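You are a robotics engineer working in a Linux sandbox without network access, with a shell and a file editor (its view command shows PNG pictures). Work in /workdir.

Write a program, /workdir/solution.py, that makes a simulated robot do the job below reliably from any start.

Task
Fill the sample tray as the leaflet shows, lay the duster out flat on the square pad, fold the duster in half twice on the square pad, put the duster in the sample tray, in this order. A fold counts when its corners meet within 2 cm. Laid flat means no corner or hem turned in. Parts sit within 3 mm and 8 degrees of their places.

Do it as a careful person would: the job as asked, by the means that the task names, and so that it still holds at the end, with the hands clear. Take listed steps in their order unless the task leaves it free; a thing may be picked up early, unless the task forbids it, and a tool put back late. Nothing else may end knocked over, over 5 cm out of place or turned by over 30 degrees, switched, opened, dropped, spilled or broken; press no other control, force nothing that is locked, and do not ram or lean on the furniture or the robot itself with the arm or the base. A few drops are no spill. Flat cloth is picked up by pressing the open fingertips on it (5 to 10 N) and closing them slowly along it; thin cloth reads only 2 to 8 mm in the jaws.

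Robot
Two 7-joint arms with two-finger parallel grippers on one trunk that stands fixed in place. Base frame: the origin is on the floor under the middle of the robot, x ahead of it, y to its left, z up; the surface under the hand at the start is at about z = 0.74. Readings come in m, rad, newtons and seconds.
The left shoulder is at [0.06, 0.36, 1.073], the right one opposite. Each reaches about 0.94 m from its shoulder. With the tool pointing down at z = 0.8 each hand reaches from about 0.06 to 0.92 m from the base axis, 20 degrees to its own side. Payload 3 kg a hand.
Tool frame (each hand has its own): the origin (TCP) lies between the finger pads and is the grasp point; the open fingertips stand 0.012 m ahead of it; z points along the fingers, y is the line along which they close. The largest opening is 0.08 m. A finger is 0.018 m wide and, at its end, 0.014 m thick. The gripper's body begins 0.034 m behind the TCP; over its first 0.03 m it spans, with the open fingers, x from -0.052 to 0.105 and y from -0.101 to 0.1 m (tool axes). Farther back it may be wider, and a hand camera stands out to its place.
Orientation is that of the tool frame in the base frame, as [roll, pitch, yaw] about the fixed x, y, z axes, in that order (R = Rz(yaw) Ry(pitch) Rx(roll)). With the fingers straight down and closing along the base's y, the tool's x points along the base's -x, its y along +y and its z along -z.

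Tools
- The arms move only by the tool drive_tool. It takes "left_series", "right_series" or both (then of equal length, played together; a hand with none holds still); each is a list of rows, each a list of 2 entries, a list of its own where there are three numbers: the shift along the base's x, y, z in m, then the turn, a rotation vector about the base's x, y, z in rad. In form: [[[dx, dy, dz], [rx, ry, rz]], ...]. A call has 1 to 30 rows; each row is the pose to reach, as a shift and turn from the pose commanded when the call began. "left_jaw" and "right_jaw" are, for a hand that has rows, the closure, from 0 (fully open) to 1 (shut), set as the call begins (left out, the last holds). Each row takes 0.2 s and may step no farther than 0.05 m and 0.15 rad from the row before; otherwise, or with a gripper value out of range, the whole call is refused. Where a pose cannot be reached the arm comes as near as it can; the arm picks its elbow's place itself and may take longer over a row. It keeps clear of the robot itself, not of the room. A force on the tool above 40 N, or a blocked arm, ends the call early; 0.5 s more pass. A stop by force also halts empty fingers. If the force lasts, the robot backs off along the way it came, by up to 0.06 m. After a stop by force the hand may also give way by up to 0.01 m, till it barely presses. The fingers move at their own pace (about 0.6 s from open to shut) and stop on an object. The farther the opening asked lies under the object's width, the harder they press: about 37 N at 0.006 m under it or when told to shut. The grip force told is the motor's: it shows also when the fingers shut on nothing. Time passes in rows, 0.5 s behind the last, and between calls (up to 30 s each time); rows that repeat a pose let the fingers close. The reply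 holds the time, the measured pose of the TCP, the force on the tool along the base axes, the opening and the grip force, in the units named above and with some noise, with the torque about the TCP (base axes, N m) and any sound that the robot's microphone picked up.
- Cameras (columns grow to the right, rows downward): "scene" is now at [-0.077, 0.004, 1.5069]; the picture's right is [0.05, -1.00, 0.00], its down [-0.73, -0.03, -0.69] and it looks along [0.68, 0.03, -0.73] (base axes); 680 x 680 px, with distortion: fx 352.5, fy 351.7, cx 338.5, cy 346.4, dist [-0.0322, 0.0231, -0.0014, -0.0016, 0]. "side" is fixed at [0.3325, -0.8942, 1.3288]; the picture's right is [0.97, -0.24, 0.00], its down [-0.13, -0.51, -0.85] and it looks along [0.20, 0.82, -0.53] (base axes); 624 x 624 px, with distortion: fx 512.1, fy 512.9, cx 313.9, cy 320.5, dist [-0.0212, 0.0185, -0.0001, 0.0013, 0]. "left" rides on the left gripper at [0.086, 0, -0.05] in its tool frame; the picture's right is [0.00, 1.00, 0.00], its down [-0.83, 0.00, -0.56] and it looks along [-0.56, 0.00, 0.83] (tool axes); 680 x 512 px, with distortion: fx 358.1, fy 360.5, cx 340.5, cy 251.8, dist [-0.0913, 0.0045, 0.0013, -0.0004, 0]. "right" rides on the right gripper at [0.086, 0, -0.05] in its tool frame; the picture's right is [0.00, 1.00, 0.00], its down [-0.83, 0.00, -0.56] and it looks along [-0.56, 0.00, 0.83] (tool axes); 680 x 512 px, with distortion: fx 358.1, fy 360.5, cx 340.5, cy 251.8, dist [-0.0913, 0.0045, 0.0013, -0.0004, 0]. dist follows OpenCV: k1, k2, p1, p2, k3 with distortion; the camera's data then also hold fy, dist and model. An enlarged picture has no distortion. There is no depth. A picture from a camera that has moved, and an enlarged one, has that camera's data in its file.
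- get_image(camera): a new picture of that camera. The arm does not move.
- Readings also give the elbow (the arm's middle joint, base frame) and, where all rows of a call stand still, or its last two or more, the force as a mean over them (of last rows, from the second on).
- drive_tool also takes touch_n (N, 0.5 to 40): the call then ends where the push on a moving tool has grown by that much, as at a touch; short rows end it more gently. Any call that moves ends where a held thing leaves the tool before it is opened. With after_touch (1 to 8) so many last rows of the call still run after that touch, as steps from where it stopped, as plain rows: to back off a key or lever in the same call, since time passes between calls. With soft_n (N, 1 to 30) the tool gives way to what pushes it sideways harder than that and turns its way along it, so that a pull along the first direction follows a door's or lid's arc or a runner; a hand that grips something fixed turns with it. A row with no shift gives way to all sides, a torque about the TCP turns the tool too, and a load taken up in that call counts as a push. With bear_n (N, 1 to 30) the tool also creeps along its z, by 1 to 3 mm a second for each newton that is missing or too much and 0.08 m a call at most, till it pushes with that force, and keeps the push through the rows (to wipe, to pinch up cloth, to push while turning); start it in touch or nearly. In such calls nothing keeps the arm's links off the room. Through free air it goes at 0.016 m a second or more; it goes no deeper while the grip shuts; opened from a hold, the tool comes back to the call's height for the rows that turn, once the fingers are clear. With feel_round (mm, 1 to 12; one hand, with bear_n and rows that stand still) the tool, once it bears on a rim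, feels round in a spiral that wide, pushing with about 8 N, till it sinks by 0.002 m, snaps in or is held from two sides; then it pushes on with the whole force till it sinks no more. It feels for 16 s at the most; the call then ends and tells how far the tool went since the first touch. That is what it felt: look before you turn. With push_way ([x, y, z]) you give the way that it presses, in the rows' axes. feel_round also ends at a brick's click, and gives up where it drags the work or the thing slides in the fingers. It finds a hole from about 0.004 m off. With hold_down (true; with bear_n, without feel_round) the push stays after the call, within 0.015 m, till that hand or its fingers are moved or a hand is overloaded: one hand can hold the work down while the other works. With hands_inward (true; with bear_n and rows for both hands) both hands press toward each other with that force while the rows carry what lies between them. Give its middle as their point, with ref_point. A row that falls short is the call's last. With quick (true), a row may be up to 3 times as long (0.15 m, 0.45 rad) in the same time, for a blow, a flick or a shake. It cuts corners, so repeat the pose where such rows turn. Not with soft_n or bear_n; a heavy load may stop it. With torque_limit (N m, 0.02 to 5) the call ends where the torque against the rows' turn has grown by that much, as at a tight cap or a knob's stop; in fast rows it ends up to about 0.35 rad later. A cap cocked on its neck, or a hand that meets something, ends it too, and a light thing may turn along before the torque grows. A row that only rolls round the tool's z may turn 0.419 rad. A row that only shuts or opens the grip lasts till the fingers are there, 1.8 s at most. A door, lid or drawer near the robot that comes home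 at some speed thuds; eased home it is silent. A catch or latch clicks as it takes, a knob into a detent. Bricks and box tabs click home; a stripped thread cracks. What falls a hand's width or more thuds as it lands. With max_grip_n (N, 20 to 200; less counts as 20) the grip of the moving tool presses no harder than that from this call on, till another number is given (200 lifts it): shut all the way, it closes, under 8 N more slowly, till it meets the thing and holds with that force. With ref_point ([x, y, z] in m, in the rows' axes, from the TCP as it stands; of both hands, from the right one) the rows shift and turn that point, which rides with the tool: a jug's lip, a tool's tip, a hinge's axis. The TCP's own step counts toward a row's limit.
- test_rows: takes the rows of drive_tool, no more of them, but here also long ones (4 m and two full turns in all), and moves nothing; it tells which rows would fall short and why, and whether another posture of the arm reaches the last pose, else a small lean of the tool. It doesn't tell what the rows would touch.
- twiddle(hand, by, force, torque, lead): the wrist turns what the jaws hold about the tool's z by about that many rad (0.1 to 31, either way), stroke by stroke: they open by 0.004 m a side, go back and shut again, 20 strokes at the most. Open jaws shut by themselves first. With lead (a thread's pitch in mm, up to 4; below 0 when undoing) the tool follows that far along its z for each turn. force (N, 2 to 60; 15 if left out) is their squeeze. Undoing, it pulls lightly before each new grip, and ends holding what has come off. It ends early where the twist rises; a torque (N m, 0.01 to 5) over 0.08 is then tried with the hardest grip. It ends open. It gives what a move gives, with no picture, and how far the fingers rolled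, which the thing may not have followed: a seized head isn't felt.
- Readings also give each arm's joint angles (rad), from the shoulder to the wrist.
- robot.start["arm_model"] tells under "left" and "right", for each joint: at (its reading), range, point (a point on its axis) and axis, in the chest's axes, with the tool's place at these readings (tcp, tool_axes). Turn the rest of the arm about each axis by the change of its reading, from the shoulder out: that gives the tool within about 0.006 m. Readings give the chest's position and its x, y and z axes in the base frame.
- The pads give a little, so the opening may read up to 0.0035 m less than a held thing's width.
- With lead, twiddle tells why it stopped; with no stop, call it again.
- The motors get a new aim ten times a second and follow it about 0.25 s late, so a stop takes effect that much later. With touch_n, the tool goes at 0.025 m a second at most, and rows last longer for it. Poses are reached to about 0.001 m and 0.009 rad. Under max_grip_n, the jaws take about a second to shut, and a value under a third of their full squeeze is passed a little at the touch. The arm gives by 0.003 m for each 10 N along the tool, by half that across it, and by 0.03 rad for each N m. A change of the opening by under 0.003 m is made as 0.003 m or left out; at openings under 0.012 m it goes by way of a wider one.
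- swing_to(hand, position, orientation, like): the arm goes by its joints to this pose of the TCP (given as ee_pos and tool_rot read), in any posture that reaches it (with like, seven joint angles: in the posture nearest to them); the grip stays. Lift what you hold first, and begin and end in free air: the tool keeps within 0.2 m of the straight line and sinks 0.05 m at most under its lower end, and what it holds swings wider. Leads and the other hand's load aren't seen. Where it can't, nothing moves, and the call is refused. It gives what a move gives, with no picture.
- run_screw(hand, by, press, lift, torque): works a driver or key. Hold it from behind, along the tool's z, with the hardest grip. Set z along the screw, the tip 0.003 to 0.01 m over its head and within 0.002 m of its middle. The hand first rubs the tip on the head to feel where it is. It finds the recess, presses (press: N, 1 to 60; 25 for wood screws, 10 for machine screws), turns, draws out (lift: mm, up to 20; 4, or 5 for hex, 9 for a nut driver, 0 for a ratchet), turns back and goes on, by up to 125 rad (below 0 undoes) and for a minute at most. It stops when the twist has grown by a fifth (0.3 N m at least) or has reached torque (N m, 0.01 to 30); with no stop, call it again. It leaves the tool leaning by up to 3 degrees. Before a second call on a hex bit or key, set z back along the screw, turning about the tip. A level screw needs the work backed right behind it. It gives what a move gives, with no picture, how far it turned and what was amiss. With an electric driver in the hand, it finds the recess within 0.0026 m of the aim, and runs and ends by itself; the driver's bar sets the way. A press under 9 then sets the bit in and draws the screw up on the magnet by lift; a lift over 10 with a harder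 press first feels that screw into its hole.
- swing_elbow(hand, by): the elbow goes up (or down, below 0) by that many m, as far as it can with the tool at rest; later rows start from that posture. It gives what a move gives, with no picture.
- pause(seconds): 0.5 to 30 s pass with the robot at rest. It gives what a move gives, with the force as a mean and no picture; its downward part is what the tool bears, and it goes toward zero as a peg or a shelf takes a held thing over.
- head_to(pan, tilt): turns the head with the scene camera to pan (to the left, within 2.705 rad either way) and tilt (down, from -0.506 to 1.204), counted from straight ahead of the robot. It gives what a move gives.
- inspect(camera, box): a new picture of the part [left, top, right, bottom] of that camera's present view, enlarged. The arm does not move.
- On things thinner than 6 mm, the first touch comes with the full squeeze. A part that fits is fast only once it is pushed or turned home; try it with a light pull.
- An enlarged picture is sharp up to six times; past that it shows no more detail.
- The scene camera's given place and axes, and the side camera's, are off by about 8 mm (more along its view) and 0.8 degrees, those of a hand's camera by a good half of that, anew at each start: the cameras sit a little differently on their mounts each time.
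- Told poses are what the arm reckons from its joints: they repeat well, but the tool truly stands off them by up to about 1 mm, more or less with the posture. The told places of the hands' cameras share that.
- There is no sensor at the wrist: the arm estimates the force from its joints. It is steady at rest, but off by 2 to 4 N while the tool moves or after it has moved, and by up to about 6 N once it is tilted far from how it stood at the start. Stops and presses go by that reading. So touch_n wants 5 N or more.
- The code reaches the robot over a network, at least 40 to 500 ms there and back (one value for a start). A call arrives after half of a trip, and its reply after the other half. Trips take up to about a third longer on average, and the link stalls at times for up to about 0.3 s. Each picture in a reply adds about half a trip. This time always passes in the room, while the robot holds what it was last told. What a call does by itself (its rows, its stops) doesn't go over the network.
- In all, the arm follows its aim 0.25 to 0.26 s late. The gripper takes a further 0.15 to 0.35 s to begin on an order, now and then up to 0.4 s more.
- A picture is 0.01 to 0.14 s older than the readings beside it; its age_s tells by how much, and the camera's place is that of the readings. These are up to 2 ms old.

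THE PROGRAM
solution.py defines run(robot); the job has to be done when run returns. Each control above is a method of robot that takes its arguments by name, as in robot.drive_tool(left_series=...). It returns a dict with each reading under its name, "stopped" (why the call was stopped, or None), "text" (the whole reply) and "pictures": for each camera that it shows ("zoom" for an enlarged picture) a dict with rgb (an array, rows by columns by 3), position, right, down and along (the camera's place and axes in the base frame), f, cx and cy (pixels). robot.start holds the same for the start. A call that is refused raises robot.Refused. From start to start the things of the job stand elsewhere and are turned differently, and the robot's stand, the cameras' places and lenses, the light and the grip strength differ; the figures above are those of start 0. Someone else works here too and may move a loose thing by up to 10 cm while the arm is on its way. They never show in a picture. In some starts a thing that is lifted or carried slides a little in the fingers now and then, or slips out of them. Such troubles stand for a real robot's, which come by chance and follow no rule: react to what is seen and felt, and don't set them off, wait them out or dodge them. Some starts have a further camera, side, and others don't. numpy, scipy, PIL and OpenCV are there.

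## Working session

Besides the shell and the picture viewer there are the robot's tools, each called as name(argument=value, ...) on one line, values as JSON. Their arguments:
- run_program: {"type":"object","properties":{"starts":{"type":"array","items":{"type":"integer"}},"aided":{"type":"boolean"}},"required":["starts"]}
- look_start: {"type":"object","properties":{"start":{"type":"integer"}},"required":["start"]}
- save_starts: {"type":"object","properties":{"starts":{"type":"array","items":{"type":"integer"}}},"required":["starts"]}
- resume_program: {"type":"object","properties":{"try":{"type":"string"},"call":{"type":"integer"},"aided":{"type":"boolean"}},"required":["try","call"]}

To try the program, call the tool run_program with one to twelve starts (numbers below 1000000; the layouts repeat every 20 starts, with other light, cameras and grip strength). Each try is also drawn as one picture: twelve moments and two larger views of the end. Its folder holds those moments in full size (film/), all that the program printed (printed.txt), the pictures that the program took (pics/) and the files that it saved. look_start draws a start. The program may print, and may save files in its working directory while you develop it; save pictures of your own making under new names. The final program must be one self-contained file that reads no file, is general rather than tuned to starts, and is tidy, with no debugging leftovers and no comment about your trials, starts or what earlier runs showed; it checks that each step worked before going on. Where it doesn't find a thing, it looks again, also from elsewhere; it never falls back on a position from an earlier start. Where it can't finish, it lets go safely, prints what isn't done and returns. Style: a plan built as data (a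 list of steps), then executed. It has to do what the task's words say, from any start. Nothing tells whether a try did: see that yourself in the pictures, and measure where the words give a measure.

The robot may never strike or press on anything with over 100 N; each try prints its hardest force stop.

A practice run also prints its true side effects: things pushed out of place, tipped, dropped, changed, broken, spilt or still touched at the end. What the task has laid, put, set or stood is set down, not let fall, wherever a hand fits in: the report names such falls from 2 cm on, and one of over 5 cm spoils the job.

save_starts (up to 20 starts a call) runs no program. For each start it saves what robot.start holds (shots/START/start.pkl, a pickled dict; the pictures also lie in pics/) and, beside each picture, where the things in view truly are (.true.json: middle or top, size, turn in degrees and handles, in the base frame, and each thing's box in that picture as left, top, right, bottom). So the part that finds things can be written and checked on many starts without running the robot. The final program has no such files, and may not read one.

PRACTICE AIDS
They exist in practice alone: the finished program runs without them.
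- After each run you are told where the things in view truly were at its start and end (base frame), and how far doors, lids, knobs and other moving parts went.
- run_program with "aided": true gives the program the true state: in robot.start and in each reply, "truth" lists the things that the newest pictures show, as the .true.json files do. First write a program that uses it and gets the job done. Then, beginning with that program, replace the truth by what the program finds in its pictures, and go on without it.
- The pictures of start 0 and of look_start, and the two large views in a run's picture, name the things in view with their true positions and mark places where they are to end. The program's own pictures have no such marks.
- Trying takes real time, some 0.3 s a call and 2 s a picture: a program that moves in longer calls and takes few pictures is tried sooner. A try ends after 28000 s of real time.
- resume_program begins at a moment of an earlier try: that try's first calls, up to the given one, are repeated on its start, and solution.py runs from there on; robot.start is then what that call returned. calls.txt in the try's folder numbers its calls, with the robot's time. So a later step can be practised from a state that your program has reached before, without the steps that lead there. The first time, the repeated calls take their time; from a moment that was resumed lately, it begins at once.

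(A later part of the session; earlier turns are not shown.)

View /workdir/view/c.png

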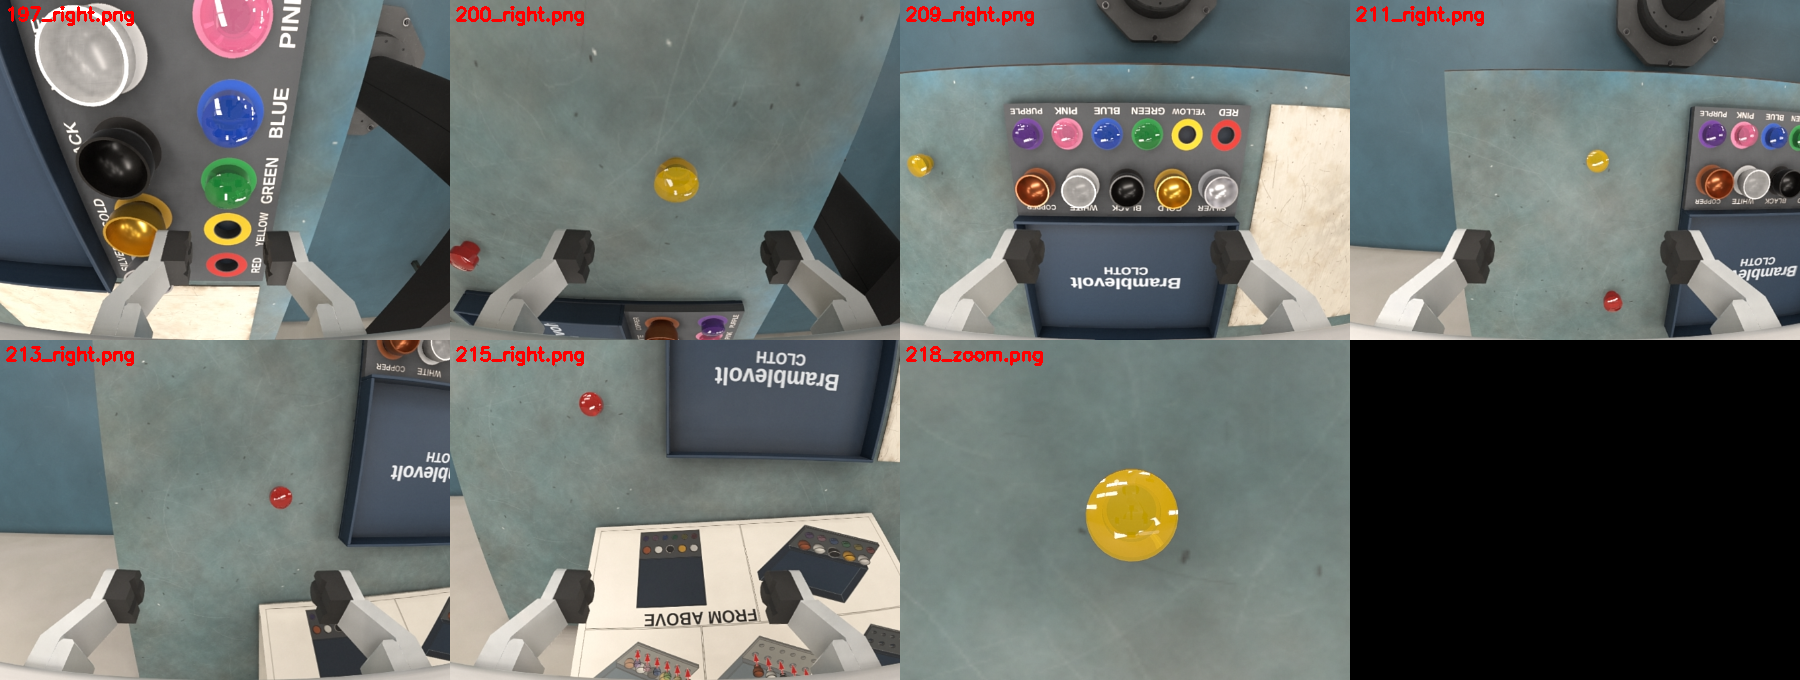

